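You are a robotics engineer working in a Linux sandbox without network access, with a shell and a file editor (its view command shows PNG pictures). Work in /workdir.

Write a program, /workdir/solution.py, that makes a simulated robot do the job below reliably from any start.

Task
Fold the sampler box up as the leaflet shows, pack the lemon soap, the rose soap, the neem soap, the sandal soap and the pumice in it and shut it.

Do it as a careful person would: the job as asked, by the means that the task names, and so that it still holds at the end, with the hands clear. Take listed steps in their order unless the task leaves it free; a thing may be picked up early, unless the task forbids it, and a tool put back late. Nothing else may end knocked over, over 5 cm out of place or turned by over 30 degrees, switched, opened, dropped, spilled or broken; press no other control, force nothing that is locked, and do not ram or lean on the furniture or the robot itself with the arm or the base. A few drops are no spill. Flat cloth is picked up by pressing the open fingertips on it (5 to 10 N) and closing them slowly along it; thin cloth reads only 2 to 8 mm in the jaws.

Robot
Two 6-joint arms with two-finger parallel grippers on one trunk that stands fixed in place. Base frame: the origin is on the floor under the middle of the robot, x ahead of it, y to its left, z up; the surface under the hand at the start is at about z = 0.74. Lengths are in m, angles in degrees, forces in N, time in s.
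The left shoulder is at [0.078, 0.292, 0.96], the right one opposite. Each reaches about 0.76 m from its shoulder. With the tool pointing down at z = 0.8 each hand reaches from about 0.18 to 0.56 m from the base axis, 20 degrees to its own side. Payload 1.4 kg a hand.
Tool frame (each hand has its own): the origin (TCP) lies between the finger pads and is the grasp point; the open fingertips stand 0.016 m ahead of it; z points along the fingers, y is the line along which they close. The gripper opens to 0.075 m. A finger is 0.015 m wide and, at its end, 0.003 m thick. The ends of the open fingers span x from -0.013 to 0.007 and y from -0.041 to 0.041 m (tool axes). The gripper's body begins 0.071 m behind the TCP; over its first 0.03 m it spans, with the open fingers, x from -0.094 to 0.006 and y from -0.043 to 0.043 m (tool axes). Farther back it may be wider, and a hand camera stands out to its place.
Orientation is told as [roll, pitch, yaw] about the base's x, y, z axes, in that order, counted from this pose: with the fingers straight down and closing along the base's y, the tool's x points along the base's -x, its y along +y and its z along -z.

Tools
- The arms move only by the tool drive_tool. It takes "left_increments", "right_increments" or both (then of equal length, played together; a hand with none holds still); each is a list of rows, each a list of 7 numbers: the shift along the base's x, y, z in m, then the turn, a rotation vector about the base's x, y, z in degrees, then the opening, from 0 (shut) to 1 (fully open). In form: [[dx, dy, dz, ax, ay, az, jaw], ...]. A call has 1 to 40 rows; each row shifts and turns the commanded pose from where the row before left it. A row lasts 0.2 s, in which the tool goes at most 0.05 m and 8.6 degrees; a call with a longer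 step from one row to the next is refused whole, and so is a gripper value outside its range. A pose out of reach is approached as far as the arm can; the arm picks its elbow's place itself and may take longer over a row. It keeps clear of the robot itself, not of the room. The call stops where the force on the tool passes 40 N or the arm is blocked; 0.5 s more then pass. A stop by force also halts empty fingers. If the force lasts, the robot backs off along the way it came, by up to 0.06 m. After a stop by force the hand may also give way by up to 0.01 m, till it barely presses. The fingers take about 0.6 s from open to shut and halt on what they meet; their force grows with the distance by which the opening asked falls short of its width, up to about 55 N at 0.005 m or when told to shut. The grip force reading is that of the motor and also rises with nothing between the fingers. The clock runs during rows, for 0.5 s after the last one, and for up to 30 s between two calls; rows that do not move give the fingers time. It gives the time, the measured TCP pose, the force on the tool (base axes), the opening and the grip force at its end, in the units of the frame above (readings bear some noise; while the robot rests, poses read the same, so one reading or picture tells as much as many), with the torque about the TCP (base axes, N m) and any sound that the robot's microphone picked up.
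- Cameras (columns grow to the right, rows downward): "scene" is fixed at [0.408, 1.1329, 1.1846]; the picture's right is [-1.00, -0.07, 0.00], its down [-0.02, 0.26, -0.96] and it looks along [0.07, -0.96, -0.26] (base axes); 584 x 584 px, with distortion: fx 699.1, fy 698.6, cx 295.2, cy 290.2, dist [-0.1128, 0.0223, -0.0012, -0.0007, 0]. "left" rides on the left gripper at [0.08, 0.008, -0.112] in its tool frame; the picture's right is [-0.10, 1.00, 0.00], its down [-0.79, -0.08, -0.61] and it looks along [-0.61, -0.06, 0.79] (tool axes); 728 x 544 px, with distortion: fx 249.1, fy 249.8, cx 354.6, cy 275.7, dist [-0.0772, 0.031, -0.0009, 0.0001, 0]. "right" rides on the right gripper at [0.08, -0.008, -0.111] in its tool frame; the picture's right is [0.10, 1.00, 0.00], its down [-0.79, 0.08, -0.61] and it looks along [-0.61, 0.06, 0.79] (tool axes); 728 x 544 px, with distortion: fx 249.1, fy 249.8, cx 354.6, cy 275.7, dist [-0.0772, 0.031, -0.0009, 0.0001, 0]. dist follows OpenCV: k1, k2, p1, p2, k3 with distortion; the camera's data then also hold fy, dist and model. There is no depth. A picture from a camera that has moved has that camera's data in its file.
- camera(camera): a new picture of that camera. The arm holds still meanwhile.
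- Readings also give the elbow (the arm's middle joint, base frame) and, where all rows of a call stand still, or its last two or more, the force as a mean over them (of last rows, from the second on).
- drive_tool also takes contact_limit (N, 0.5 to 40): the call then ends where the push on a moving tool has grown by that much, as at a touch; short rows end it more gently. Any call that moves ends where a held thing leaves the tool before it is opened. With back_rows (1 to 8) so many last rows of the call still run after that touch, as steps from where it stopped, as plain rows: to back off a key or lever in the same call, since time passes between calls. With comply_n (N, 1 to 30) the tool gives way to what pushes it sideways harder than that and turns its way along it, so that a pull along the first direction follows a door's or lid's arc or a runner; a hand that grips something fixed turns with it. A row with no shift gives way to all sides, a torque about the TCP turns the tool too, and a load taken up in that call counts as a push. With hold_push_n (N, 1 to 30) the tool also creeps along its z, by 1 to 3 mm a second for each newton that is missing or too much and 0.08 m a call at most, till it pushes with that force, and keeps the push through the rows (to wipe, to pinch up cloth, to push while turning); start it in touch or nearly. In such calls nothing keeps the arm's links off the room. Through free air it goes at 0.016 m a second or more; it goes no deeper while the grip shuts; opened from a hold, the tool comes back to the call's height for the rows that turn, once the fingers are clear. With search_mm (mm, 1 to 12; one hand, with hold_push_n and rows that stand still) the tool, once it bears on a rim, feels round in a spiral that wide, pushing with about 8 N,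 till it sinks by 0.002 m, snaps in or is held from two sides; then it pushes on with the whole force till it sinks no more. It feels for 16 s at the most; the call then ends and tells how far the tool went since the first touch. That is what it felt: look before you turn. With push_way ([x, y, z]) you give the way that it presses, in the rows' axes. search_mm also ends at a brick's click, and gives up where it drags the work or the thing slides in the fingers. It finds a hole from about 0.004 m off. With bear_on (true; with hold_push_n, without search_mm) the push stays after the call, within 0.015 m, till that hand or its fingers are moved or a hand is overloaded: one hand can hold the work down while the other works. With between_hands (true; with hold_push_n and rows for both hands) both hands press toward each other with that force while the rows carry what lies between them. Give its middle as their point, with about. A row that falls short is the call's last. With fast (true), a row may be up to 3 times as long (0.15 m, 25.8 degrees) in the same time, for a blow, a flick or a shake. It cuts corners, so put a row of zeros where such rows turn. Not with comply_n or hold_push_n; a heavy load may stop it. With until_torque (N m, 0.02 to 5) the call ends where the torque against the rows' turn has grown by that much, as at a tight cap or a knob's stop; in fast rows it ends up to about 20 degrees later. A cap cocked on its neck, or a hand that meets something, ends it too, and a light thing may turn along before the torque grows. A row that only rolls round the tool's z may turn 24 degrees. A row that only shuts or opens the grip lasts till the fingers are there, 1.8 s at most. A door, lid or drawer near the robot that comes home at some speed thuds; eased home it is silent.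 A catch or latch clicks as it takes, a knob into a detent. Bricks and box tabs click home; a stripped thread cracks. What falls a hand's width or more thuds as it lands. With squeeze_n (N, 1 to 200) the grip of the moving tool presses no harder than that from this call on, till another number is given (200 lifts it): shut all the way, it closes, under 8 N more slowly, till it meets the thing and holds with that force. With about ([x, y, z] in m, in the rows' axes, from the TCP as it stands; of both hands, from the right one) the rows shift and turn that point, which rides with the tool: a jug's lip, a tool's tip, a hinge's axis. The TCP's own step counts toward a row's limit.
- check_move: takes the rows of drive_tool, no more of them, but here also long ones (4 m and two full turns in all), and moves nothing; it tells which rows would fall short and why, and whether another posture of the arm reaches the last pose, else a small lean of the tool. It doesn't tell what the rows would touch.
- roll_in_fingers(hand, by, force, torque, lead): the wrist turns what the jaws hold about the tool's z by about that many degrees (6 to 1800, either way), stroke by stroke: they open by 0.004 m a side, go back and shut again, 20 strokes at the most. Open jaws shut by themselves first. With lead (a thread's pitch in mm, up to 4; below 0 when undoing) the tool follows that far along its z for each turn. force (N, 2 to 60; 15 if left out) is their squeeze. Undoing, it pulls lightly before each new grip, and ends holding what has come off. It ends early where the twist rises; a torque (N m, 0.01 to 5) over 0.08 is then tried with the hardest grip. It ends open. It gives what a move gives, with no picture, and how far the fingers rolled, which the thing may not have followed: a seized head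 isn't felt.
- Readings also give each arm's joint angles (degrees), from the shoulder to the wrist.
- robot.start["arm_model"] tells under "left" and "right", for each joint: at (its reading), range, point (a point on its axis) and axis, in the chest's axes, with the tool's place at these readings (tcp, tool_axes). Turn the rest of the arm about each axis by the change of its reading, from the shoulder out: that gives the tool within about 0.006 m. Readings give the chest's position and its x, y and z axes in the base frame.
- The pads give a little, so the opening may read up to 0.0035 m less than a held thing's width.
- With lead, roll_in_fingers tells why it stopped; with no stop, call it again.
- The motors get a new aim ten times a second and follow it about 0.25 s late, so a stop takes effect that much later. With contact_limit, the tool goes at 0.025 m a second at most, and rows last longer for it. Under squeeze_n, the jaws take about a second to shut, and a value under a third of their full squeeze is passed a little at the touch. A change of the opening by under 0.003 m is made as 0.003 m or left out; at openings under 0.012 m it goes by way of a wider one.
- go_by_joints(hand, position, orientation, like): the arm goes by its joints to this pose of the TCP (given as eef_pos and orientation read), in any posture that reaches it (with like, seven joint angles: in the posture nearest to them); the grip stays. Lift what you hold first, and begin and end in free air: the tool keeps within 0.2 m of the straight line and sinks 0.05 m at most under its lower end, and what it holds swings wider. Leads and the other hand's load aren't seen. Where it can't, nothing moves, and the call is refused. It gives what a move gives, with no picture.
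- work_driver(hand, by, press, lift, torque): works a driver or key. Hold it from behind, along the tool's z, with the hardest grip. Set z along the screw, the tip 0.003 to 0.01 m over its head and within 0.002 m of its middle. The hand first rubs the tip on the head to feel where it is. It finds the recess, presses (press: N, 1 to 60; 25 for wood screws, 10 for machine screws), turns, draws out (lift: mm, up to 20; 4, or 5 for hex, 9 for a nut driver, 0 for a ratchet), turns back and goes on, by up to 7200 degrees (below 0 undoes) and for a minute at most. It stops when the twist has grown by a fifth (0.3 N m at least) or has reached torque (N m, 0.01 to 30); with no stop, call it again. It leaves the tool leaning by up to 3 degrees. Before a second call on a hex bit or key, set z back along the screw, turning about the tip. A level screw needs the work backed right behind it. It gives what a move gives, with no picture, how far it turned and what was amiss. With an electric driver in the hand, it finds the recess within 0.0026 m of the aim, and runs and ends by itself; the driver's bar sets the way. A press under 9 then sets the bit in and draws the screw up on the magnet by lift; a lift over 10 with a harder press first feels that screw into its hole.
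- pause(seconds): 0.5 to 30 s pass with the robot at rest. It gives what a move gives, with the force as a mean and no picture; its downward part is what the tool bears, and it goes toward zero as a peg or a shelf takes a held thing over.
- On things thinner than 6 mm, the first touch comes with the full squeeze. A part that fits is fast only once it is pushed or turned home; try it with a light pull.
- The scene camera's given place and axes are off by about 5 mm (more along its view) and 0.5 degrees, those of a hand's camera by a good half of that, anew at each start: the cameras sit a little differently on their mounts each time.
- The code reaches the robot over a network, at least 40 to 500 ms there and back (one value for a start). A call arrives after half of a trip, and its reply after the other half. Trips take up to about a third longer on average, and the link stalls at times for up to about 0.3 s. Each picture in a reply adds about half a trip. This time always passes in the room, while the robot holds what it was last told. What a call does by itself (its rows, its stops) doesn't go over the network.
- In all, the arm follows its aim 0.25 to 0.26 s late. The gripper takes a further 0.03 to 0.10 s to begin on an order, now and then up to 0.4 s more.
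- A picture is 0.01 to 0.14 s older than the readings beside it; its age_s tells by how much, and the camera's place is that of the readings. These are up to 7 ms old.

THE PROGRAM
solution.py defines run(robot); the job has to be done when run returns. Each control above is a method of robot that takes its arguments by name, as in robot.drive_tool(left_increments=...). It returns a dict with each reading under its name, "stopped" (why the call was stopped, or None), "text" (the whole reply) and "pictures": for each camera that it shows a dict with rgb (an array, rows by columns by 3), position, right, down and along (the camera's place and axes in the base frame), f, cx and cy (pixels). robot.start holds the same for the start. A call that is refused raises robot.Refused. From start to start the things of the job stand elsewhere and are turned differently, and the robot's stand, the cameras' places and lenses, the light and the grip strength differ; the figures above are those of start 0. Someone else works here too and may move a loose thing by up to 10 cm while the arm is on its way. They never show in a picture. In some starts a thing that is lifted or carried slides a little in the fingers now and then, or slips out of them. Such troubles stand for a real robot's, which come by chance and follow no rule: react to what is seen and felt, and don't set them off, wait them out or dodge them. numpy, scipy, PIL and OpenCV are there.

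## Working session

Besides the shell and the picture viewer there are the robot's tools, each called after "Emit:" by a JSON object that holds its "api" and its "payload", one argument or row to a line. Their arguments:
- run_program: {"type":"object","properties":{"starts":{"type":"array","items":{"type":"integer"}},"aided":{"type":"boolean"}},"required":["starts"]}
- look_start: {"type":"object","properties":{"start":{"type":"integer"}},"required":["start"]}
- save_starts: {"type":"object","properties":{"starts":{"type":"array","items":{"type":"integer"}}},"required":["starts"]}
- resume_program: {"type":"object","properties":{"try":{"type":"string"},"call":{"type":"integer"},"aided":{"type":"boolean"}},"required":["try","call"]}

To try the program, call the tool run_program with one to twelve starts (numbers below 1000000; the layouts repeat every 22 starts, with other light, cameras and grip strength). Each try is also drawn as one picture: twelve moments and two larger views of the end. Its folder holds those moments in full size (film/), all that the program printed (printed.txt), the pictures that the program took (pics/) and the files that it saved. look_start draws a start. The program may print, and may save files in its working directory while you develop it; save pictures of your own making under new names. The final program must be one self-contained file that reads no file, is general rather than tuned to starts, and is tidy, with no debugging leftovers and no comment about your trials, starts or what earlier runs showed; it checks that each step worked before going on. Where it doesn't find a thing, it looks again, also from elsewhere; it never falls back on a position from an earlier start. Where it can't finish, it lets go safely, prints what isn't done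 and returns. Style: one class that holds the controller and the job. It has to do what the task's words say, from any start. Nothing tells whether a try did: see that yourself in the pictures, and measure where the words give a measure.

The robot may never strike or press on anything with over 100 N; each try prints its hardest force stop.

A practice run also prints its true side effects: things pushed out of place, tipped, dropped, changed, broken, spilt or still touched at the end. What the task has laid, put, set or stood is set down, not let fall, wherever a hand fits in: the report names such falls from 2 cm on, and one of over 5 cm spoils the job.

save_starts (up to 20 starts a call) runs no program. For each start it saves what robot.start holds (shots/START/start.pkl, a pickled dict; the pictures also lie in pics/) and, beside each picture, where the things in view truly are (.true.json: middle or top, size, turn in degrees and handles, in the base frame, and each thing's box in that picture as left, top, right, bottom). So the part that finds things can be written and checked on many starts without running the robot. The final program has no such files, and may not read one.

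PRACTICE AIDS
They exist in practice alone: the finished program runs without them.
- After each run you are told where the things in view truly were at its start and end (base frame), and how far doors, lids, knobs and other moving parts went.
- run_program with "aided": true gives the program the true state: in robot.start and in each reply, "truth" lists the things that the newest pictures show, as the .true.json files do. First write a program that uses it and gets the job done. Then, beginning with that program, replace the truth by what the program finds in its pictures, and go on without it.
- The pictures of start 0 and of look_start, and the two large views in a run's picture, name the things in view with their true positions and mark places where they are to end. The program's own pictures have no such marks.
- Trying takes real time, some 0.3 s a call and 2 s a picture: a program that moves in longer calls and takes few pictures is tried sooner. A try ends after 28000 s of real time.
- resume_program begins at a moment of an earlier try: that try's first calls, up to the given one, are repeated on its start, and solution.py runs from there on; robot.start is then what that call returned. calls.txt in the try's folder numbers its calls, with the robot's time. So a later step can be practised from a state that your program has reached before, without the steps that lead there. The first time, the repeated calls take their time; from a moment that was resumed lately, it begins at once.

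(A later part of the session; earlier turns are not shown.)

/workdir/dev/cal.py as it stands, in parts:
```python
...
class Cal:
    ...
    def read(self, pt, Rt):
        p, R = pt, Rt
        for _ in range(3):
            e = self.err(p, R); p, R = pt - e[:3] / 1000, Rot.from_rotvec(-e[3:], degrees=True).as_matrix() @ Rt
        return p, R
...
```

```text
truly, parts that move: sampler box right side turns from 90 (shut) to 0 (open) degrees: -0 at the start, -0 to 155.8 on the way, 90.5 at the end; sampler box left front ear turns from 90 (shut) to 0 (open) degrees: -0 at the start, -60.6 to 151.3 on the way, 89.6 at the end; sampler box right front ear turns from 90 (shut) to 0 (open) degrees: -0 at the start, -62.5 to 150.6 on the way, 89.6 at the end; sampler box left side turns from 90 (shut) to 0 (open) degrees: -0 at the start, -0 to 155.3 on the way, 90.3 at the end; sampler box right back ear turns from 90 (shut) to 0 (open) degrees: 0 at the start, -59 to 154 on the way, 89.5 at the end; sampler box wall top turns from 90 (shut) to 0 (open) degrees: -0 at the start, -0 to 97.5 on the way, 80.6 at the end; sampler box front wall turns from 90 (shut) to 0 (open) degrees: -0 at the start, -0 to 90.3 on the way, 89.5 at the end; sampler box inner wall turns from 90 (shut) to 0 (open) degrees: 0 at the start, 0 to 109.5 on the way, 98.5 at the end

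start 205: the program ran to its end; ended at 828 s after 418 calls; force stops 0; side effects: none; picture: runs/135_start205/film.png
truly, at the start (base frame, m): sampler box middle [0.395, -0.022, 0.741], turned -103.0 degrees; lemon soap middle [0.366, 0.201, 0.749], turned -100.0 degrees; sampler box inside top [0.397, -0.022, 0.743], turned -103.0 degrees; rose soap middle [0.594, -0.285, 0.749], turned -19.0 degrees; neem soap middle [0.275, 0.199, 0.749], turned -76.0 degrees; sandal soap middle [0.308, -0.264, 0.749], turned -116.0 degrees; pumice middle [0.59, 0.183, 0.749], turned -101.0 degrees; sampler box right front ear middle [0.283, -0.104, 0.741], turned to -0.0 degrees (shut 90.0, open 0.0); sampler box right side middle [0.371, -0.125, 0.741], turned to -0.0 degrees (shut 90.0, open 0.0); sampler box front wall middle [0.308, -0.001, 0.741], turned to -0.0 degrees (shut 90.0, open 0.0); sampler box wall top middle [0.281, 0.005, 0.741], turned to -0.0 degrees (shut 90.0, open 0.0); sampler box inner wall middle [0.254, 0.012, 0.741], turned to 0.0 degrees (shut 90.0, open 0.0); sampler box right back ear middle [0.457, -0.145, 0.741], turned to 0.0 degrees (shut 90.0, open 0.0); sampler box back wall middle [0.482, -0.042, 0.741], turned to -0.0 degrees (shut 90.0, open 0.0); sampler box left front ear middle [0.332, 0.102, 0.741], turned to -0.0 degrees (shut 90.0, open 0.0); sampler box left side middle [0.42, 0.082, 0.741], turned to -0.0 degrees (shut 90.0, open 0.0)
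truly, at the end (base frame, m): red tray middle [0.352, -0.53, 0.754], turned -90.0 degrees; sampler box right side middle [0.35, -0.145, 0.766], turned to 90.4 degrees (shut 90.0, open 0.0); sampler box left side middle [0.34, 0.017, 0.766], turned to 90.9 degrees (shut 90.0, open 0.0); sampler box right lid wing middle [0.353, -0.138, 0.773], turned to 99.5 degrees (shut 90.0, open 0.0); sampler box left lid wing middle [0.345, 0.01, 0.773], turned to 99.6 degrees (shut 90.0, open 0.0); bristle head middle [0.515, -0.475, 0.758], turned -90.0 degrees; sampler box wall top middle [0.284, -0.068, 0.791], turned to 81.9 degrees (shut 90.0, open 0.0); sampler box lid flap middle [0.292, -0.067, 0.772], turned to 87.6 degrees (shut 90.0, open 0.0); sampler box front wall middle [0.28, -0.068, 0.766], turned to 89.5 degrees (shut 90.0, open 0.0); sampler box inner wall middle [0.287, -0.067, 0.767], turned to 97.2 degrees (shut 90.0, open 0.0); sampler box lid middle [0.352, -0.064, 0.791], turned to 92.0 degrees (shut 90.0, open 0.0); drain grid middle [0.585, -0.395, 0.748], turned -90.0 degrees; sampler box back wall middle [0.411, -0.06, 0.766], turned to 87.4 degrees (shut 90.0, open 0.0); drip dish middle [0.525, -0.58, 0.756], turned -90.0 degrees; soap chamber middle [0.605, -0.49, 0.759], turned -90.0 degrees; push cap middle [0.615, -0.575, 0.75], turned -90.0 degrees
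truly, parts that move: sampler box right front ear turns from 90 (shut) to 0 (open) degrees: -0 at the start, -59.2 to 151.3 on the way, 89.6 at the end; sampler box right side turns from 90 (shut) to 0 (open) degrees: -0 at the start, -0 to 154.8 on the way, 90.4 at the end; sampler box front wall turns from 90 (shut) to 0 (open) degrees: -0 at the start, -0 to 90.5 on the way, 89.5 at the end; sampler box wall top turns from 90 (shut) to 0 (open) degrees: -0 at the start, -0 to 98.6 on the way, 81.9 at the end; sampler box inner wall turns from 90 (shut) to 0 (open) degrees: 0 at the start, 0 to 110.3 on the way, 97.2 at the end; sampler box right back ear turns from 90 (shut) to 0 (open) degrees: 0 at the start, -59.2 to 155.5 on the way, 89.5 at the end; sampler box back wall turns from 90 (shut) to 0 (open) degrees: -0 at the start, -0.9 to 90.5 on the way, 87.4 at the end; sampler box left front ear turns from 90 (shut) to 0 (open) degrees: -0 at the start, -61.6 to 152.6 on the way, 89.6 at the end

start 206: the program ran to its end; ended at 851 s after 419 calls; force stops 0; side effects: none; picture: runs/135_start206/film.png
truly, at the start (base frame, m): sampler box middle [0.45, 0.046, 0.741], turned -65.0 degrees; lemon soap middle [0.341, 0.297, 0.749], turned -92.0 degrees; sampler box inside top [0.451, 0.047, 0.743], turned -65.0 degrees; rose soap middle [0.458, -0.2, 0.749], turned -68.0 degrees; neem soap middle [0.516, 0.28, 0.749], turned -5.0 degrees; sandal soap middle [0.362, -0.239, 0.749], turned -76.0 degrees; pumice middle [0.412, 0.247, 0.749], turned 156.0 degrees; sampler box inner wall middle [0.319, -0.015, 0.741], turned to -0.0 degrees (shut 90.0, open 0.0); sampler box wall top middle [0.344, -0.003, 0.741], turned to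 -0.0 degrees (shut 90.0, open 0.0); sampler box right front ear middle [0.413, -0.088, 0.741], turned to -0.0 degrees (shut 90.0, open 0.0); sampler box front wall middle [0.369, 0.008, 0.741], turned to -0.0 degrees (shut 90.0, open 0.0); sampler box right side middle [0.495, -0.05, 0.741], turned to -0.0 degrees (shut 90.0, open 0.0); sampler box left front ear middle [0.323, 0.104, 0.741], turned to -0.0 degrees (shut 90.0, open 0.0); sampler box left side middle [0.405, 0.142, 0.741], turned to -0.0 degrees (shut 90.0, open 0.0); sampler box left back ear middle [0.485, 0.18, 0.741], turned to 0.0 degrees (shut 90.0, open 0.0); sampler box right back ear middle [0.575, -0.012, 0.741], turned to 0.0 degrees (shut 90.0, open 0.0)
truly, at the end (base frame, m): sampler box middle [0.36, 0.026, 0.741], turned -93.0 degrees; neem soap middle [0.384, -0.019, 0.752], turned -3.0 degrees; sandal soap middle [0.383, 0.022, 0.752], turned -3.0 degrees; pumice middle [0.332, -0.005, 0.752], turned 86.0 degrees; sampler box right side middle [0.356, -0.056, 0.766], turned to 89.9 degrees (shut 90.0, open 0.0); red tray middle [0.402, -0.43, 0.754], turned -90.0 degrees; sampler box left side middle [0.364, 0.107, 0.766], turned to 90.8 degrees (shut 90.0, open 0.0); sampler box left lid wing middle [0.368, 0.099, 0.771], turned to 100.1 degrees (shut 90.0, open 0.0); sampler box wall top middle [0.298, 0.029, 0.791], turned to 80.2 degrees (shut 90.0, open 0.0); sampler box left back ear middle [0.424, 0.076, 0.766], turned to 89.5 degrees (shut 90.0, open 0.0); sampler box inner wall middle [0.302, 0.028, 0.767], turned to 98.9 degrees (shut 90.0, open 0.0); sampler box front wall middle [0.295, 0.029, 0.766], turned to 89.5 degrees (shut 90.0, open 0.0); sampler box lid flap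 middle [0.307, 0.028, 0.767], turned to 85.5 degrees (shut 90.0, open 0.0); sampler box lid middle [0.367, 0.025, 0.789], turned to 94.3 degrees (shut 90.0, open 0.0); bristle head middle [0.565, -0.375, 0.758], turned -90.0 degrees; sampler box back wall middle [0.426, 0.023, 0.766], turned to 87.6 degrees (shut 90.0, open 0.0)
truly, parts that move: sampler box inner wall turns from 90 (shut) to 0 (open) degrees: -0 at the start, -0 to 110.9 on the way, 98.9 at the end; sampler box wall top turns from 90 (shut) to 0 (open) degrees: -0 at the start, -0 to 97.6 on the way, 80.2 at the end; sampler box right front ear turns from 90 (shut) to 0 (open) degrees: -0 at the start, -46.3 to 153.6 on the way, 89.6 at the end; sampler box front wall turns from 90 (shut) to 0 (open) degrees: -0 at the start, -0.1 to 90.1 on the way, 89.5 at the end; sampler box right side turns from 90 (shut) to 0 (open) degrees: -0 at the start, -0 to 151.3 on the way, 89.9 at the end; sampler box left front ear turns from 90 (shut) to 0 (open) degrees: -0 at the start, -54.1 to 150.1 on the way, 89.6 at the end; sampler box left side turns from 90 (shut) to 0 (open) degrees: -0 at the start, -0 to 153.4 on the way, 90.8 at the end; sampler box left back ear turns from 90 (shut) to 0 (open) degrees: 0 at the start, -54.1 to 153.7 on the way, 89.5 at the end

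start 207: the program ran to its end; ended at 925 s after 439 calls; force stops 0; side effects: none; picture: runs/135_start207/film.png
truly, at the start (base frame, m): sampler box middle [0.461, 0.059, 0.741], turned -95.0 degrees; lemon soap middle [0.531, 0.232, 0.749], turned 36.0 degrees; sampler box inside top [0.463, 0.059, 0.743], turned -95.0 degrees; rose soap middle [0.309, -0.189, 0.749], turned 97.0 degrees; neem soap middle [0.312, 0.237, 0.749], turned 130.0 degrees; sandal soap middle [0.453, -0.141, 0.749], turned -3.0 degrees; pumice middle [0.403, 0.251, 0.749], turned 19.0 degrees; sampler box left front ear middle [0.38, 0.172, 0.741], turned to -0.0 degrees (shut 90.0, open 0.0); sampler box right front ear middle [0.362, -0.039, 0.741], turned to -0.0 degrees (shut 90.0, open 0.0); sampler box inner wall middle [0.317, 0.072, 0.741], turned to -0.0 degrees (shut 90.0, open 0.0); sampler box left side middle [0.471, 0.165, 0.741], turned to -0.0 degrees (shut 90.0, open 0.0); sampler box wall top middle [0.345, 0.069, 0.741], turned to -0.0 degrees (shut 90.0, open 0.0); sampler box front wall middle [0.372, 0.067, 0.741], turned to -0.0 degrees (shut 90.0, open 0.0); sampler box right side middle [0.452, -0.047, 0.741], turned to -0.0 degrees (shut 90.0, open 0.0); sampler box left back ear middle [0.559, 0.157, 0.741], turned to 0.0 degrees (shut 90.0, open 0.0); sampler box right back ear middle [0.541, -0.054, 0.741], turned to 0.0 degrees (shut 90.0, open 0.0)
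truly, at the end (base frame, m): sampler box middle [0.358, 0.034, 0.741], turned -92.0 degrees; red tray middle [0.352, -0.43, 0.754], turned -90.0 degrees; sampler box right side middle [0.355, -0.047, 0.766], turned to 90.0 degrees (shut 90.0, open 0.0); sampler box right lid wing middle [0.36, -0.04, 0.772], turned to 100.1 degrees (shut 90.0, open 0.0); sampler box left side middle [0.361, 0.115, 0.766], turned to 90.1 degrees (shut 90.0, open 0.0); sampler box left lid wing middle [0.365, 0.108, 0.772], turned to 99.6 degrees (shut 90.0, open 0.0); bristle head middle [0.515, -0.375, 0.758], turned -90.0 degrees; sampler box wall top middle [0.297, 0.036, 0.791], turned to 80.6 degrees (shut 90.0, open 0.0); sampler box lid flap middle [0.305, 0.036, 0.77], turned to 86.9 degrees (shut 90.0, open 0.0); sampler box inner wall middle [0.301, 0.036, 0.767], turned to 98.5 degrees (shut 90.0, open 0.0); sampler box front wall middle [0.293, 0.036, 0.766], turned to 89.5 degrees (shut 90.0, open 0.0); sampler box lid middle [0.365, 0.034, 0.79], turned to 92.7 degrees (shut 90.0, open 0.0); sampler box back wall middle [0.424, 0.032, 0.766], turned to 87.5 degrees (shut 90.0, open 0.0); drain grid middle [0.585, -0.295, 0.748], turned -90.0 degrees; drip dish middle [0.525, -0.48, 0.756], turned -90.0 degrees; soap chamber middle [0.605, -0.39, 0.759], turned -90.0 degrees
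truly, parts that move: sampler box left front ear turns from 90 (shut) to 0 (open) degrees: -0 at the start, -56.9 to 149.6 on the way, 89.6 at the end; sampler box right front ear turns from 90 (shut) to 0 (open) degrees: -0 at the start, -59.9 to 155 on the way, 89.6 at the end; sampler box inner wall turns from 90 (shut) to 0 (open) degrees: -0 at the start, -0 to 109.8 on the way, 98.5 at the end; sampler box left side turns from 90 (shut) to 0 (open) degrees: -0 at the start, -0 to 154.2 on the way, 90.1 at the end; sampler box wall top turns from 90 (shut) to 0 (open) degrees: -0 at the start, -0 to 97.5 on the way, 80.6 at the end; sampler box front wall turns from 90 (shut) to 0 (open) degrees: -0 at the start, -0 to 90.4 on the way, 89.5 at the end; sampler box right side turns from 90 (shut) to 0 (open) degrees: -0 at the start, -0 to 155.1 on the way, 90 at the end; sampler box left back ear turns from 90 (shut) to 0 (open) degrees: 0 at the start, -56.9 to 153.4 on the way, 89.4 at the end

start 208: the program ran to its end; ended at 867 s after 413 calls; force stops 0; side effects: none; picture: runs/135_start208/film.png
truly, at the start (base frame, m): sampler box middle [0.379, 0.016, 0.741], turned -103.0 degrees; lemon soap middle [0.287, 0.25, 0.749], turned 61.0 degrees; sampler box inside top [0.381, 0.016, 0.743], turned -103.0 degrees; rose soap middle [0.273, -0.173, 0.749], turned -158.0 degrees; neem soap middle [0.361, 0.209, 0.749], turned -17.0 degrees; sandal soap middle [0.454, -0.177, 0.749], turned 165.0 degrees; pumice middle [0.465, 0.212, 0.749], turned -132.0 degrees; sampler box right front ear middle [0.268, -0.068, 0.741], turned to -0.0 degrees (shut 90.0, open 0.0); sampler box front wall middle [0.292, 0.035, 0.741],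 turned to -0.0 degrees (shut 90.0, open 0.0); sampler box right side middle [0.356, -0.088, 0.741], turned to -0.0 degrees (shut 90.0, open 0.0); sampler box wall top middle [0.265, 0.041, 0.741], turned to -0.0 degrees (shut 90.0, open 0.0); sampler box inner wall middle [0.238, 0.047, 0.741], turned to -0.0 degrees (shut 90.0, open 0.0); sampler box left front ear middle [0.314, 0.139, 0.741], turned to -0.0 degrees (shut 90.0, open 0.0); sampler box right back ear middle [0.442, -0.107, 0.741], turned to 0.0 degrees (shut 90.0, open 0.0); sampler box back wall middle [0.466, -0.004, 0.741], turned to -0.0 degrees (shut 90.0, open 0.0); sampler box left side middle [0.402, 0.12, 0.741], turned to -0.0 degrees (shut 90.0, open 0.0)
truly, at the end (base frame, m): sampler box middle [0.36, 0.02, 0.741], turned -95.0 degrees; rose soap middle [0.381, 0.017, 0.752], turned -6.0 degrees; neem soap middle [0.383, -0.026, 0.752], turned -6.0 degrees; sandal soap middle [0.337, 0.056, 0.752], turned 84.0 degrees; pumice middle [0.332, -0.011, 0.752], turned -96.0 degrees; red tray middle [0.352, -0.43, 0.754], turned -90.0 degrees; sampler box left side middle [0.366, 0.101, 0.766], turned to 90.8 degrees (shut 90.0, open 0.0); sampler box left lid wing middle [0.37, 0.093, 0.772], turned to 100.2 degrees (shut 90.0, open 0.0); sampler box right side middle [0.353, -0.061, 0.766], turned to 90.0 degrees (shut 90.0, open 0.0); sampler box right lid wing middle [0.358, -0.054, 0.772], turned to 100.0 degrees (shut 90.0, open 0.0); bristle head middle [0.515, -0.375, 0.758], turned -90.0 degrees; sampler box wall top middle [0.298, 0.025, 0.791], turned to 80.1 degrees (shut 90.0, open 0.0); sampler box left back ear middle [0.425, 0.069, 0.766], turned to 89.5 degrees (shut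 90.0, open 0.0); sampler box front wall middle [0.295, 0.026, 0.766], turned to 89.5 degrees (shut 90.0, open 0.0); sampler box lid flap middle [0.307, 0.025, 0.77], turned to 87.0 degrees (shut 90.0, open 0.0); sampler box inner wall middle [0.302, 0.025, 0.767], turned to 98.9 degrees (shut 90.0, open 0.0)
truly, parts that move: sampler box right front ear turns from 90 (shut) to 0 (open) degrees: -0 at the start, -59.9 to 153.8 on the way, 89.6 at the end; sampler box front wall turns from 90 (shut) to 0 (open) degrees: -0 at the start, -0 to 90.4 on the way, 89.5 at the end; sampler box right side turns from 90 (shut) to 0 (open) degrees: -0 at the start, -0 to 155.1 on the way, 90 at the end; sampler box wall top turns from 90 (shut) to 0 (open) degrees: -0 at the start, -0 to 98.2 on the way, 80.1 at the end; sampler box inner wall turns from 90 (shut) to 0 (open) degrees: -0 at the start, -0 to 109.4 on the way, 98.9 at the end; sampler box left front ear turns from 90 (shut) to 0 (open) degrees: -0 at the start, -60.4 to 150.3 on the way, 89.6 at the end; sampler box right back ear turns from 90 (shut) to 0 (open) degrees: 0 at the start, -58.3 to 153 on the way, 89.4 at the end; sampler box back wall turns from 90 (shut) to 0 (open) degrees: -0 at the start, -0.7 to 90.5 on the way, 87.5 at the end

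start 209: the program ran to its end; ended at 1123 s after 510 calls; force stops 0; side effects: none; picture: runs/135_start209/film.png
truly, at the start (base frame, m): sampler box middle [0.367, -0.115, 0.741], turned 95.0 degrees; lemon soap middle [0.282, 0.071, 0.749], turned -44.0 degrees; sampler box inside top [0.366, -0.115, 0.743], turned 95.0 degrees; rose soap middle [0.293, -0.31, 0.749], turned 9.0 degrees; neem soap middle [0.266, 0.172, 0.749], turned 139.0 degrees; sandal soap middle [0.22, -0.306, 0.749], turned 170.0 degrees; pumice middle [0.379, 0.141, 0.749], turned -151.0 degrees; sampler box left side middle [0.377, -0.221, 0.741], turned to -0.0 degrees (shut 90.0, open 0.0); sampler box left back ear middle [0.288, -0.228, 0.741], turned to 0.0 degrees (shut 90.0, open 0.0); sampler box left front ear middle [0.467, -0.212, 0.741], turned to -0.0 degrees (shut 90.0, open 0.0); sampler box back wall middle [0.278, -0.123, 0.741], turned to -0.0 degrees (shut 90.0, open 0.0); sampler box left lid wing middle [0.2, -0.226, 0.741], turned to 0.0 degrees (shut 90.0, open 0.0); sampler box front wall middle [0.456, -0.107, 0.741], turned to -0.0 degrees (shut 90.0, open 0.0); sampler box lid middle [0.195, -0.131, 0.741], turned to -0.0 degrees (shut 90.0, open 0.0); sampler box wall top middle [0.484, -0.104, 0.741], turned to -0.0 degrees (shut 90.0, open 0.0); sampler box inner wall middle [0.511, -0.102, 0.741], turned to -0.0 degrees (shut 90.0, open 0.0)
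truly, at the end (base frame, m): red tray middle [0.302, -0.53, 0.754], turned -90.0 degrees; sampler box left side middle [0.345, 0.022, 0.766], turned to 89.7 degrees (shut 90.0, open 0.0); sampler box right side middle [0.349, -0.141, 0.766], turned to 90.2 degrees (shut 90.0, open 0.0); sampler box left lid wing middle [0.35, 0.014, 0.772], turned to 100.0 degrees (shut 90.0, open 0.0); sampler box right lid wing middle [0.353, -0.133, 0.772], turned to 100.1 degrees (shut 90.0, open 0.0); bristle head middle [0.465, -0.475, 0.758], turned -90.0 degrees; sampler box left back ear middle [0.407, -0.004, 0.766], turned to 89.4 degrees (shut 90.0, open 0.0); drain grid middle [0.535, -0.395, 0.748], turned -90.0 degrees; sampler box wall top middle [0.285, -0.061, 0.791], turned to 82.0 degrees (shut 90.0, open 0.0); sampler box lid flap middle [0.294, -0.061, 0.77], turned to 86.7 degrees (shut 90.0, open 0.0); sampler box inner wall middle [0.289, -0.061, 0.767], turned to 97.1 degrees (shut 90.0, open 0.0); sampler box front wall middle [0.282, -0.061, 0.766], turned to 89.5 degrees (shut 90.0, open 0.0); sampler box lid middle [0.354, -0.059, 0.79], turned to 92.9 degrees (shut 90.0, open 0.0); drip dish middle [0.475, -0.58, 0.756], turned -90.0 degrees; sampler box back wall middle [0.413, -0.058, 0.766], turned to 87.5 degrees (shut 90.0, open 0.0)
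truly, parts that move: sampler box left side turns from 90 (shut) to 0 (open) degrees: -0 at the start, -0 to 149.1 on the way, 89.7 at the end; sampler box left back ear turns from 90 (shut) to 0 (open) degrees: 0 at the start, -38 to 155.5 on the way, 89.4 at the end; sampler box left front ear turns from 90 (shut) to 0 (open) degrees: -0 at the start, -38.1 to 150 on the way, 89.6 at the end; sampler box back wall turns from 90 (shut) to 0 (open) degrees: -0 at the start, -0.6 to 90.5 on the way, 87.5 at the end; sampler box left lid wing turns from 90 (shut) to 0 (open) degrees: 0 at the start, 0 to 172 on the way, 100 at the end; sampler box front wall turns from 90 (shut) to 0 (open) degrees: -0 at the start, -0.1 to 90.5 on the way, 89.5 at the end; sampler box lid turns from 90 (shut) to 0 (open) degrees: -0 at the start, -0 to 92.9 on the way, 92.9 at the end; sampler box wall top turns from 90 (shut) to 0 (open) degrees: -0 at the start, -0 to 98.1 on the way, 82 at the end

start 210: the program ran to its end; ended at 824 s after 426 calls; force stops 0; side effects: none; picture: runs/135_start210/film.png
truly, at the start (base frame, m): sampler box middle [0.403, -0.017, 0.741], turned -102.0 degrees; lemon soap middle [0.341, 0.193, 0.749], turned 100.0 degrees; sampler box inside top [0.405, -0.018, 0.743], turned -102.0 degrees; rose soap middle [0.663, -0.262, 0.749], turned 171.0 degrees; neem soap middle [0.545, 0.215, 0.749], turned 34.0 degrees; sandal soap middle [0.394, -0.246, 0.749], turned 97.0 degrees; pumice middle [0.464, 0.2, 0.749], turned -48.0 degrees; sampler box right front ear middle [0.293, -0.103, 0.741], turned to -0.0 degrees (shut 90.0, open 0.0); sampler box right side middle [0.382, -0.121, 0.741], turned to -0.0 degrees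 (shut 90.0, open 0.0); sampler box front wall middle [0.316, 0.001, 0.741], turned to -0.0 degrees (shut 90.0, open 0.0); sampler box wall top middle [0.289, 0.006, 0.741], turned to -0.0 degrees (shut 90.0, open 0.0); sampler box inner wall middle [0.262, 0.012, 0.741], turned to -0.0 degrees (shut 90.0, open 0.0); sampler box right back ear middle [0.469, -0.139, 0.741], turned to 0.0 degrees (shut 90.0, open 0.0); sampler box back wall middle [0.491, -0.036, 0.741], turned to -0.0 degrees (shut 90.0, open 0.0); sampler box left front ear middle [0.336, 0.105, 0.741], turned to -0.0 degrees (shut 90.0, open 0.0); sampler box right lid wing middle [0.556, -0.146, 0.741], turned to 0.0 degrees (shut 90.0, open 0.0)
truly, at the end (base frame, m): sampler box middle [0.353, -0.043, 0.741], turned -87.0 degrees; red tray middle [0.402, -0.48, 0.754], turned -90.0 degrees; sampler box left side middle [0.349, 0.039, 0.766], turned to 89.9 degrees (shut 90.0, open 0.0); sampler box right side middle [0.358, -0.124, 0.766], turned to 91.1 degrees (shut 90.0, open 0.0); sampler box left lid wing middle [0.354, 0.031, 0.771], turned to 99.7 degrees (shut 90.0, open 0.0); sampler box left back ear middle [0.412, 0.015, 0.766], turned to 89.4 degrees (shut 90.0, open 0.0); sampler box wall top middle [0.292, -0.046, 0.791], turned to 81.0 degrees (shut 90.0, open 0.0); sampler box front wall middle [0.289, -0.047, 0.766], turned to 89.5 degrees (shut 90.0, open 0.0); sampler box inner wall middle [0.296, -0.046, 0.767], turned to 98.1 degrees (shut 90.0, open 0.0); sampler box lid flap middle [0.3, -0.046, 0.767], turned to 85.7 degrees (shut 90.0, open 0.0); sampler box lid middle [0.36, -0.042, 0.789], turned to 94.0 degrees (shut 90.0, open 0.0); bristle head middle [0.565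, -0.425, 0.758], turned -90.0 degrees; sampler box back wall middle [0.419, -0.039, 0.766], turned to 87.6 degrees (shut 90.0, open 0.0); drain grid middle [0.635, -0.345, 0.748], turned -90.0 degrees; soap chamber middle [0.655, -0.44, 0.759], turned -90.0 degrees
truly, parts that move: sampler box right front ear turns from 90 (shut) to 0 (open) degrees: -0 at the start, -64 to 151.5 on the way, 89.6 at the end; sampler box right side turns from 90 (shut) to 0 (open) degrees: -0 at the start, -0 to 156.3 on the way, 91.1 at the end; sampler box front wall turns from 90 (shut) to 0 (open) degrees: -0 at the start, -0 to 90.5 on the way, 89.5 at the end; sampler box wall top turns from 90 (shut) to 0 (open) degrees: -0 at the start, -0 to 97.8 on the way, 81 at the end; sampler box inner wall turns from 90 (shut) to 0 (open) degrees: -0 at the start, -0 to 109.9 on the way, 98.1 at the end; sampler box right back ear turns from 90 (shut) to 0 (open) degrees: 0 at the start, -60.9 to 154 on the way, 89.5 at the end; sampler box back wall turns from 90 (shut) to 0 (open) degrees: -0 at the start, -0.7 to 90.5 on the way, 87.6 at the end; sampler box left front ear turns from 90 (shut) to 0 (open) degrees: -0 at the start, -44.4 to 150.1 on the way, 89.6 at the end

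start 211: the program ran to its end; ended at 838 s after 437 calls; force stops 0; side effects: none; picture: runs/135_start211/film.png
truly, at the start (base frame, m): sampler box middle [0.439, 0.145, 0.741], turned -85.0 degrees; lemon soap middle [0.32, 0.324, 0.749], turned 29.0 degrees; sampler box inside top [0.441, 0.145, 0.743], turned -85.0 degrees; rose soap middle [0.293, -0.191, 0.749], turned 52.0 degrees; neem soap middle [0.453, 0.348, 0.749], turned -124.0 degrees; sandal soap middle [0.485, -0.145, 0.749], turned 99.0 degrees; pumice middle [0.592, 0.326, 0.749], turned -49.0 degrees; sampler box left front ear middle [0.34, 0.243, 0.741], turned to -0.0 degrees (shut 90.0, open 0.0); sampler box right front ear middle [0.358, 0.031, 0.741], turned to -0.0 degrees (shut 90.0, open 0.0); sampler box left side middle [0.43, 0.25, 0.741], turned to -0.0 degrees (shut 90.0, open 0.0); sampler box front wall middle [0.35, 0.137, 0.741], turned to -0.0 degrees (shut 90.0, open 0.0); sampler box wall top middle [0.322, 0.135, 0.741], turned to -0.0 degrees (shut 90.0, open 0.0); sampler box inner wall middle [0.295, 0.133, 0.741], turned to 0.0 degrees (shut 90.0, open 0.0); sampler box right side middle [0.448, 0.039, 0.741], turned to -0.0 degrees (shut 90.0, open 0.0); sampler box left back ear middle [0.519, 0.258, 0.741], turned to 0.0 degrees (shut 90.0, open 0.0); sampler box back wall middle [0.528, 0.152, 0.741], turned to -0.0 degrees (shut 90.0, open 0.0)
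truly, at the end (base frame, m): sampler box middle [0.368, 0.062, 0.741], turned -93.0 degrees; rose soap middle [0.392, 0.018, 0.752], turned 175.0 degrees; sandal soap middle [0.394, 0.06, 0.752], turned 176.0 degrees; pumice middle [0.34, 0.032, 0.752], turned -94.0 degrees; red tray middle [0.352, -0.38, 0.754], turned -90.0 degrees; sampler box left side middle [0.373, 0.144, 0.766], turned to 89.1 degrees (shut 90.0, open 0.0); sampler box right side middle [0.363, -0.019, 0.766], turned to 89.7 degrees (shut 90.0, open 0.0); sampler box left lid wing middle [0.376, 0.136, 0.773], turned to 99.4 degrees (shut 90.0, open 0.0); sampler box right lid wing middle [0.368, -0.012, 0.773], turned to 100.2 degrees (shut 90.0, open 0.0); bristle head middle [0.515, -0.325, 0.758], turned -90.0 degrees; sampler box wall top middle [0.307, 0.066, 0.791], turned to 81.9 degrees (shut 90.0, open 0.0); sampler box left back ear middle [0.432, 0.113, 0.766], turned to 89.6 degrees (shut 90.0, open 0.0); sampler box lid flap middle [0.315, 0.065, 0.772], turned to 87.6 degrees (shut 90.0, open 0.0); sampler box front wall middle [0.303, 0.066, 0.766], turned to 89.5 degrees (shut 90.0, open 0.0); sampler box inner wall middle [0.31, 0.065, 0.767], turned to 97.2 degrees (shut 90.0, open 0.0); sampler box lid middle [0.375, 0.062, 0.791], turned to 92.0 degrees (shut 90.0, open 0.0)
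truly, parts that move: sampler box left front ear turns from 90 (shut) to 0 (open) degrees: -0 at the start, -60.7 to 151.2 on the way, 89.8 at the end; sampler box right front ear turns from 90 (shut) to 0 (open) degrees: -0 at the start, -39.2 to 149.5 on the way, 89.6 at the end; sampler box left side turns from 90 (shut) to 0 (open) degrees: -0 at the start, -0 to 155.3 on the way, 89.1 at the end; sampler box front wall turns from 90 (shut) to 0 (open) degrees: -0 at the start, -0 to 90.2 on the way, 89.5 at the end; sampler box wall top turns from 90 (shut) to 0 (open) degrees: -0 at the start, -0 to 97.5 on the way, 81.9 at the end; sampler box inner wall turns from 90 (shut) to 0 (open) degrees: 0 at the start, 0 to 109.8 on the way, 97.2 at the end; sampler box right side turns from 90 (shut) to 0 (open) degrees: -0 at the start, -0 to 149.4 on the way, 89.7 at the end; sampler box left back ear turns from 90 (shut) to 0 (open) degrees: 0 at the start, -59.1 to 156.5 on the way, 89.6 at the end
Trouble while trying to pack the soaps and the pumice: stopped in row 9 (left hand): the held thing left the tool; the commanded pose is now the measured one

start 212: the program ran to its end; ended at 994 s after 471 calls; force stops 0; side effects: none; picture: runs/135_start212/film.png
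truly, at the start (base frame, m): sampler box middle [0.453, -0.155, 0.741], turned -100.0 degrees; lemon soap middle [0.709, 0.011, 0.749], turned 147.0 degrees; sampler box inside top [0.454, -0.155, 0.743], turned -100.0 degrees; rose soap middle [0.427, -0.352, 0.749], turned 37.0 degrees; neem soap middle [0.569, 0.017, 0.749], turned -59.0 degrees; sandal soap middle [0.524, -0.386, 0.749], turned 147.0 degrees; pumice middle [0.384, 0.109, 0.749], turned 50.0 degrees; sampler box right front ear middle [0.345, -0.244, 0.741], turned to -0.0 degrees (shut 90.0, open 0.0); sampler box right side middle [0.435, -0.259, 0.741], turned to -0.0 degrees (shut 90.0, open 0.0); sampler box front wall middle [0.365, -0.139, 0.741], turned to -0.0 degrees (shut 90.0, open 0.0); sampler box wall top middle [0.337, -0.135, 0.741], turned to -0.0 degrees (shut 90.0, open 0.0); sampler box inner wall middle [0.31, -0.13, 0.741], turned to -0.0 degrees (shut 90.0, open 0.0); sampler box left front ear middle [0.382, -0.035, 0.741], turned to -0.0 degrees (shut 90.0, open 0.0); sampler box right back ear middle [0.522, -0.274, 0.741], turned to 0.0 degrees (shut 90.0, open 0.0); sampler box back wall middle [0.541, -0.17, 0.741], turned to -0.0 degrees (shut 90.0, open 0.0); sampler box left side middle [0.471, -0.05, 0.741], turned to -0.0 degrees (shut 90.0, open 0.0)
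truly, at the end (base frame, m): sampler box middle [0.351, -0.083, 0.741], turned -88.0 degrees; sampler box left side middle [0.348, -0.002, 0.766], turned to 89.7 degrees (shut 90.0, open 0.0); sampler box right side middle [0.354, -0.165, 0.766], turned to 89.7 degrees (shut 90.0, open 0.0); sampler box left lid wing middle [0.353, -0.009, 0.772], turned to 99.8 degrees (shut 90.0, open 0.0); sampler box right lid wing middle [0.358, -0.157, 0.772], turned to 100.2 degrees (shut 90.0, open 0.0); red tray middle [0.402, -0.58, 0.754], turned -90.0 degrees; sampler box left back ear middle [0.41, -0.027, 0.766], turned to 89.4 degrees (shut 90.0, open 0.0); sampler box wall top middle [0.289, -0.086, 0.791], turned to 81.0 degrees (shut 90.0, open 0.0); sampler box front wall middle [0.286, -0.086, 0.766], turned to 89.5 degrees (shut 90.0, open 0.0); sampler box lid flap middle [0.298, -0.085, 0.768], turned to 86.3 degrees (shut 90.0, open 0.0); sampler box inner wall middle [0.293, -0.086, 0.767], turned to 98.0 degrees (shut 90.0, open 0.0); sampler box lid middle [0.358, -0.083, 0.789], turned to 93.4 degrees (shut 90.0, open 0.0); sampler box back wall middle [0.416, -0.081, 0.766], turned to 87.5 degrees (shut 90.0, open 0.0); bristle head middle [0.565, -0.525, 0.758], turned -90.0 degrees; drain grid middle [0.635, -0.445, 0.748], turned -90.0 degrees; drip dish middle [0.575, -0.63, 0.756], turned -90.0 degrees
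truly, parts that move: sampler box right front ear turns from 90 (shut) to 0 (open) degrees: -0 at the start, -62 to 150 on the way, 89.6 at the end; sampler box right side turns from 90 (shut) to 0 (open) degrees: -0 at the start, -0 to 155.8 on the way, 89.7 at the end; sampler box front wall turns from 90 (shut) to 0 (open) degrees: -0 at the start, -0.1 to 90 on the way, 89.5 at the end; sampler box wall top turns from 90 (shut) to 0 (open) degrees: -0 at the start, -0 to 97.7 on the way, 81 at the end; sampler box inner wall turns from 90 (shut) to 0 (open) degrees: -0 at the start, -0 to 109.5 on the way, 98 at the end; sampler box left front ear turns from 90 (shut) to 0 (open) degrees: -0 at the start, -41.4 to 152.4 on the way, 89.6 at the end; sampler box right back ear turns from 90 (shut) to 0 (open) degrees: 0 at the start, -59.4 to 153.5 on the way, 89.4 at the end; sampler box back wall turns from 90 (shut) to 0 (open) degrees: -0 at the start, -0.9 to 90.5 on the way, 87.5 at the end

start 213: the program ran to its end; ended at 1062 s after 452 calls; force stops 0; side effects: none; picture: runs/135_start213/film.png
truly, at the start (base frame, m): sampler box middle [0.322, -0.09, 0.741], turned -82.0 degrees; lemon soap middle [0.262, 0.107, 0.749], turned 105.0 degrees; sampler box inside top [0.323, -0.09, 0.743], turned -82.0 degrees; rose soap middle [0.557, -0.259, 0.749], turned -156.0 degrees; neem soap middle [0.21, 0.196, 0.749], turned 178.0 degrees; sandal soap middle [0.425, -0.266, 0.749], turned 31.0 degrees; pumice middle [0.537, 0.097, 0.749], turned -12.0 degrees; sampler box left side middle [0.307, 0.015, 0.741], turned to -0.0 degrees (shut 90.0, open 0.0); sampler box left back ear middle [0.395, 0.027, 0.741], turned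 to 0.0 degrees (shut 90.0, open 0.0); sampler box left front ear middle [0.217, 0.002, 0.741], turned to -0.0 degrees (shut 90.0, open 0.0); sampler box left lid wing middle [0.483, 0.029, 0.741], turned to 0.0 degrees (shut 90.0, open 0.0); red tray middle [0.302, -0.53, 0.754], turned -90.0 degrees; sampler box back wall middle [0.41, -0.078, 0.741], turned to -0.0 degrees (shut 90.0, open 0.0); sampler box front wall middle [0.233, -0.102, 0.741], turned to -0.0 degrees (shut 90.0, open 0.0); sampler box wall top middle [0.206, -0.106, 0.741], turned to -0.0 degrees (shut 90.0, open 0.0); sampler box lid middle [0.493, -0.066, 0.741], turned to -0.0 degrees (shut 90.0, open 0.0)
truly, at the end (base frame, m): sampler box middle [0.35, -0.073, 0.741], turned -87.0 degrees; red tray middle [0.302, -0.53, 0.754], turned -90.0 degrees; sampler box left side middle [0.346, 0.008, 0.766], turned to 89.9 degrees (shut 90.0, open 0.0); sampler box right side middle [0.354, -0.154, 0.766], turned to 90.9 degrees (shut 90.0, open 0.0); sampler box left lid wing middle [0.35, 0.0, 0.773], turned to 100.5 degrees (shut 90.0, open 0.0); bristle head middle [0.465, -0.475, 0.758], turned -90.0 degrees; sampler box right lid wing middle [0.358, -0.147, 0.773], turned to 100.6 degrees (shut 90.0, open 0.0); drain grid middle [0.535, -0.395, 0.748], turned -90.0 degrees; sampler box left back ear middle [0.409, -0.016, 0.766], turned to 89.4 degrees (shut 90.0, open 0.0); sampler box wall top middle [0.288, -0.076, 0.791], turned to 81.7 degrees (shut 90.0, open 0.0); sampler box lid flap middle [0.297, -0.076, 0.771], turned to 87.4 degrees (shut 90.0, open 0.0); sampler box front wall middle [0.285, -0.077, 0.766], turned to 89.5 degrees (shut 90.0, open 0.0); sampler box inner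 wall middle [0.292, -0.076, 0.767], turned to 97.4 degrees (shut 90.0, open 0.0); sampler box lid middle [0.357, -0.073, 0.791], turned to 92.2 degrees (shut 90.0, open 0.0); drip dish middle [0.475, -0.58, 0.756], turned -90.0 degrees; soap chamber middle [0.555, -0.49, 0.759], turned -90.0 degrees
truly, parts that move: sampler box left side turns from 90 (shut) to 0 (open) degrees: -0 at the start, -0 to 154.6 on the way, 89.9 at the end; sampler box left back ear turns from 90 (shut) to 0 (open) degrees: 0 at the start, -58.1 to 153.3 on the way, 89.4 at the end; sampler box left front ear turns from 90 (shut) to 0 (open) degrees: -0 at the start, -58.1 to 153.1 on the way, 89.6 at the end; sampler box left lid wing turns from 90 (shut) to 0 (open) degrees: 0 at the start, 0 to 172 on the way, 100.5 at the end; sampler box back wall turns from 90 (shut) to 0 (open) degrees: -0 at the start, -0.8 to 90.5 on the way, 87.4 at the end; sampler box front wall turns from 90 (shut) to 0 (open) degrees: -0 at the start, -0 to 90.5 on the way, 89.5 at the end; sampler box wall top turns from 90 (shut) to 0 (open) degrees: -0 at the start, -0 to 97.9 on the way, 81.7 at the end; sampler box lid turns from 90 (shut) to 0 (open) degrees: -0 at the start, -0 to 92.2 on the way, 92.2 at the end
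```

```bash
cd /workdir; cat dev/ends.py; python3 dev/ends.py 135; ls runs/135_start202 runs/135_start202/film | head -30
```

```text
"""per try: the last hand picture in which all five are packed (best guess: the one showing most soaps inside) and the last picture"""
exec(open('/workdir/dev/off.py').read())
ims=[]
for d in sorted(glob.glob(f'/workdir/runs/{int(sys.argv[1]):03d}_start*')):
    if len(sys.argv)>2 and d.split('start')[1] not in sys.argv[2:]: continue
    fs=sorted(f for f in glob.glob(d+'/pics/*.png') if 'scene' not in f); best=None
    for f in fs[-14:]:
        j=json.load(open(f[:-4]+'.json')); rgb=cv2.imread(f)[...,::-1]; v=make_view({**j,'rgb':np.ascontiguousarray(rgb)})
        got=[s for n in SOAPS for s in soaps_in(v,n)[:1] if s.match>0.5]
        if got:
            m=np.median([s.place for s in got],0); got=[s for s in got if np.linalg.norm(s.place-m)<90]; sc=sum(s.match for s in got)
            if best is None or sc>best[0]: best=(sc,f,project(v,m[None])[0][0])
    x,y=np.clip(best[2],(150,120),(578,424)).astype(int); a=cv2.imread(best[1])[y-120:y+120,x-150:x+150].copy()
    b=cv2.resize(cv2.imread(fs[-1]),(321,240),interpolation=cv2.INTER_AREA); im=np.hstack([a,b])
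    cv2.putText(im,d.split('_')[-1],(4,16),0,0.55,(0,255,255),2); ims.append(im)
sheet(ims,2)
runs/135_start202:
calls.txt
film
film.png
pics
printed.txt
solution.py

runs/135_start202/film:
00_0s.png
01_30s.png
02_62s.png
03_90s.png
04_135s.png
05_202s.png
06_284s.png
07_397s.png
08_548s.png
09_641s.png
10_754s.png
11_878s.png
```

View /workdir/v/a.png

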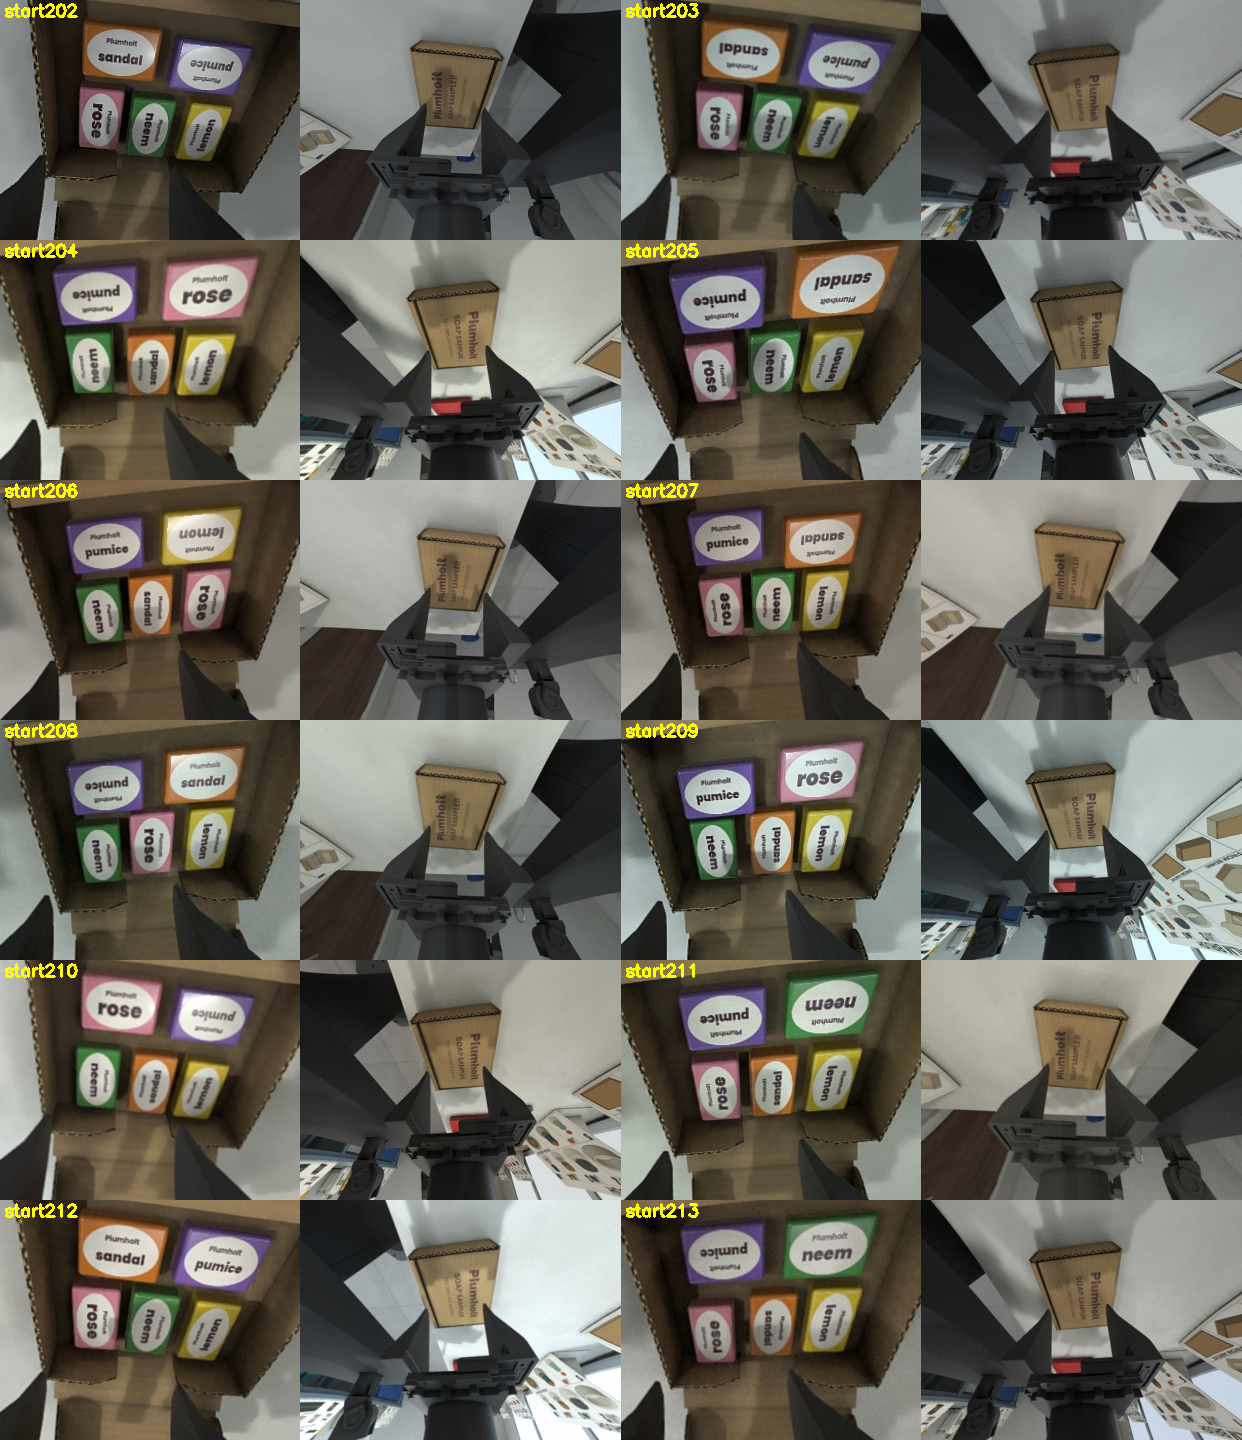

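```bash
cd /workdir && cmp solution.py dev/final_v7.py && sed -n 1,32p solution.py && python3 - <<'E'
import ast,re,collections
src=open('/workdir/solution.py').read(); t=ast.parse(src)
defs=[n.name for n in ast.walk(t) if isinstance(n,(ast.FunctionDef,ast.ClassDef))]
glob_=[x.id for n in t.body if isinstance(n,ast.Assign) for tg in n.targets for x in ast.walk(tg) if isinstance(x,ast.Name)]
imp=[a.asname or a.name for n in t.body if isinstance(n,(ast.Import,ast.ImportFrom)) for a in n.names]
w=collections.Counter(re.findall(r'\w+',src))
print('unused:',[d for d in set(defs+glob_+imp) if w[d]<2])
for f in ast.walk(t):
    if isinstance(f,ast.FunctionDef):
        st={n.id for n in ast.walk(f) if isinstance(n,ast.Name) and isinstance(n.ctx,ast.Store)}|{a.arg for a in f.args.args}
        ld={n.id for n in ast.walk(f) if isinstance(n,ast.Name) and isinstance(n.ctx,ast.Load)}
        u=st-ld-{'_','self'}
        if u: print(f.name,u)
print([n.name for n in t.body if isinstance(n,ast.ClassDef)])
E
grep -nE "open\(|pickle|truth|print\(|imwrite|time\.|run [0-9]|start [0-9]|TODO" solution.py; grep -nE "^\s*#" solution.py | grep -v -- "-----" | cut -c1-150
```

```text
"""Folds the sampler box as the leaflet shows, packs the four soaps and the pumice in it and shuts it.

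Lengths are in mm, angles in degrees, forces in N; z counts from the table. A side s is +1 (left) or -1 (right),
for the hands as for the box. The box's axes start in the middle of its base: u toward the lid, v to the left.
"""
import math
import re
from collections import Counter, namedtuple
from contextlib import suppress
from itertools import product
from types import SimpleNamespace

import cv2
import numpy as np
from scipy.linalg import block_diag
from scipy.optimize import minimize, nnls
from scipy.spatial.transform import Rotation

TABLE = np.array([0, 0, 740.0])
SIDES = (1, -1)
HAND = {1: 'left', -1: 'right'}
EX, EY, EZ = np.eye(3)
DOWN = np.diag([-1.0, 1.0, -1.0])


# ---------------------------------------------------------------- turns and solids

def cs(a):
    return math.cos(math.radians(a)), math.sin(math.radians(a))


def Rx(a):
unused: ['run', '__init__']
['BoxFolder']
632:def footprint(solids):
1233:        bare = np.any([bare_table(view) for view in views], 0) | (distance_to(footprint(self.things())) < 19)
1259:        return distance_to(footprint(solids))
1500:        others = distance_to(footprint(self.things(but=name)))
1556:        spots, others = {s: self.free_spot(name, s, area)[0] for s in SIDES}, distance_to(footprint(obstacles))
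1659:            beside_box, off_beam = distance_to(footprint(box)) - 25, GRID[..., 0] - 295
2187:                print(f'Trouble while trying to {what}: {trouble}')
2216:                print('Not done:', '; '.join(what for what, *_ in (step, *steps)))
648:# Each soap's hue, how far that may stray, and its least and its usual saturation.
654:# How a soap rests: with its label up, or tipped onto the label, a side or an end.
742:# Where a point of the tool is to go, in the box's axes, and the force with which it is to push there.
744:# A pose of the tool in the terms of the robot's readings.
746:# How a hand takes a soap: by its ends or by its sides, and how well it can.
748:# The soaps' places in the box, and whether the hand holds them by their ends there.
751:# The folds of the open box, as it stands to be packed.
1063:            # Open fingers that slide off the card were not meant to hold it.
1107:            # A path may be as cramped as its ends are, but it may graze the box only near them.
1187:            # The scene camera is too far off to tell the lid's angles.
1288:        # The blank trails the soft wrists, so they go too far and come back.
1389:                # Where the fingers have found no way round a fallen soap, it has to stay as it lies.
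1437:            # The walls and the packed soaps give way a little to the tapered fingers.
1543:            # Steep fingers hold the soap with their pads; flat ones have to hook over its far edge.
1818:        # The lid bends a little if it comes down on something that stands behind it.
1892:        # Tabs that stick on the base are freed by a lift.
1967:        # While the back wall leans over the tray, its own crease bends rather than the lid's.
2107:        # A stiff lid crease is bent from above, by the flap: a push on the lid would slide the box.
```

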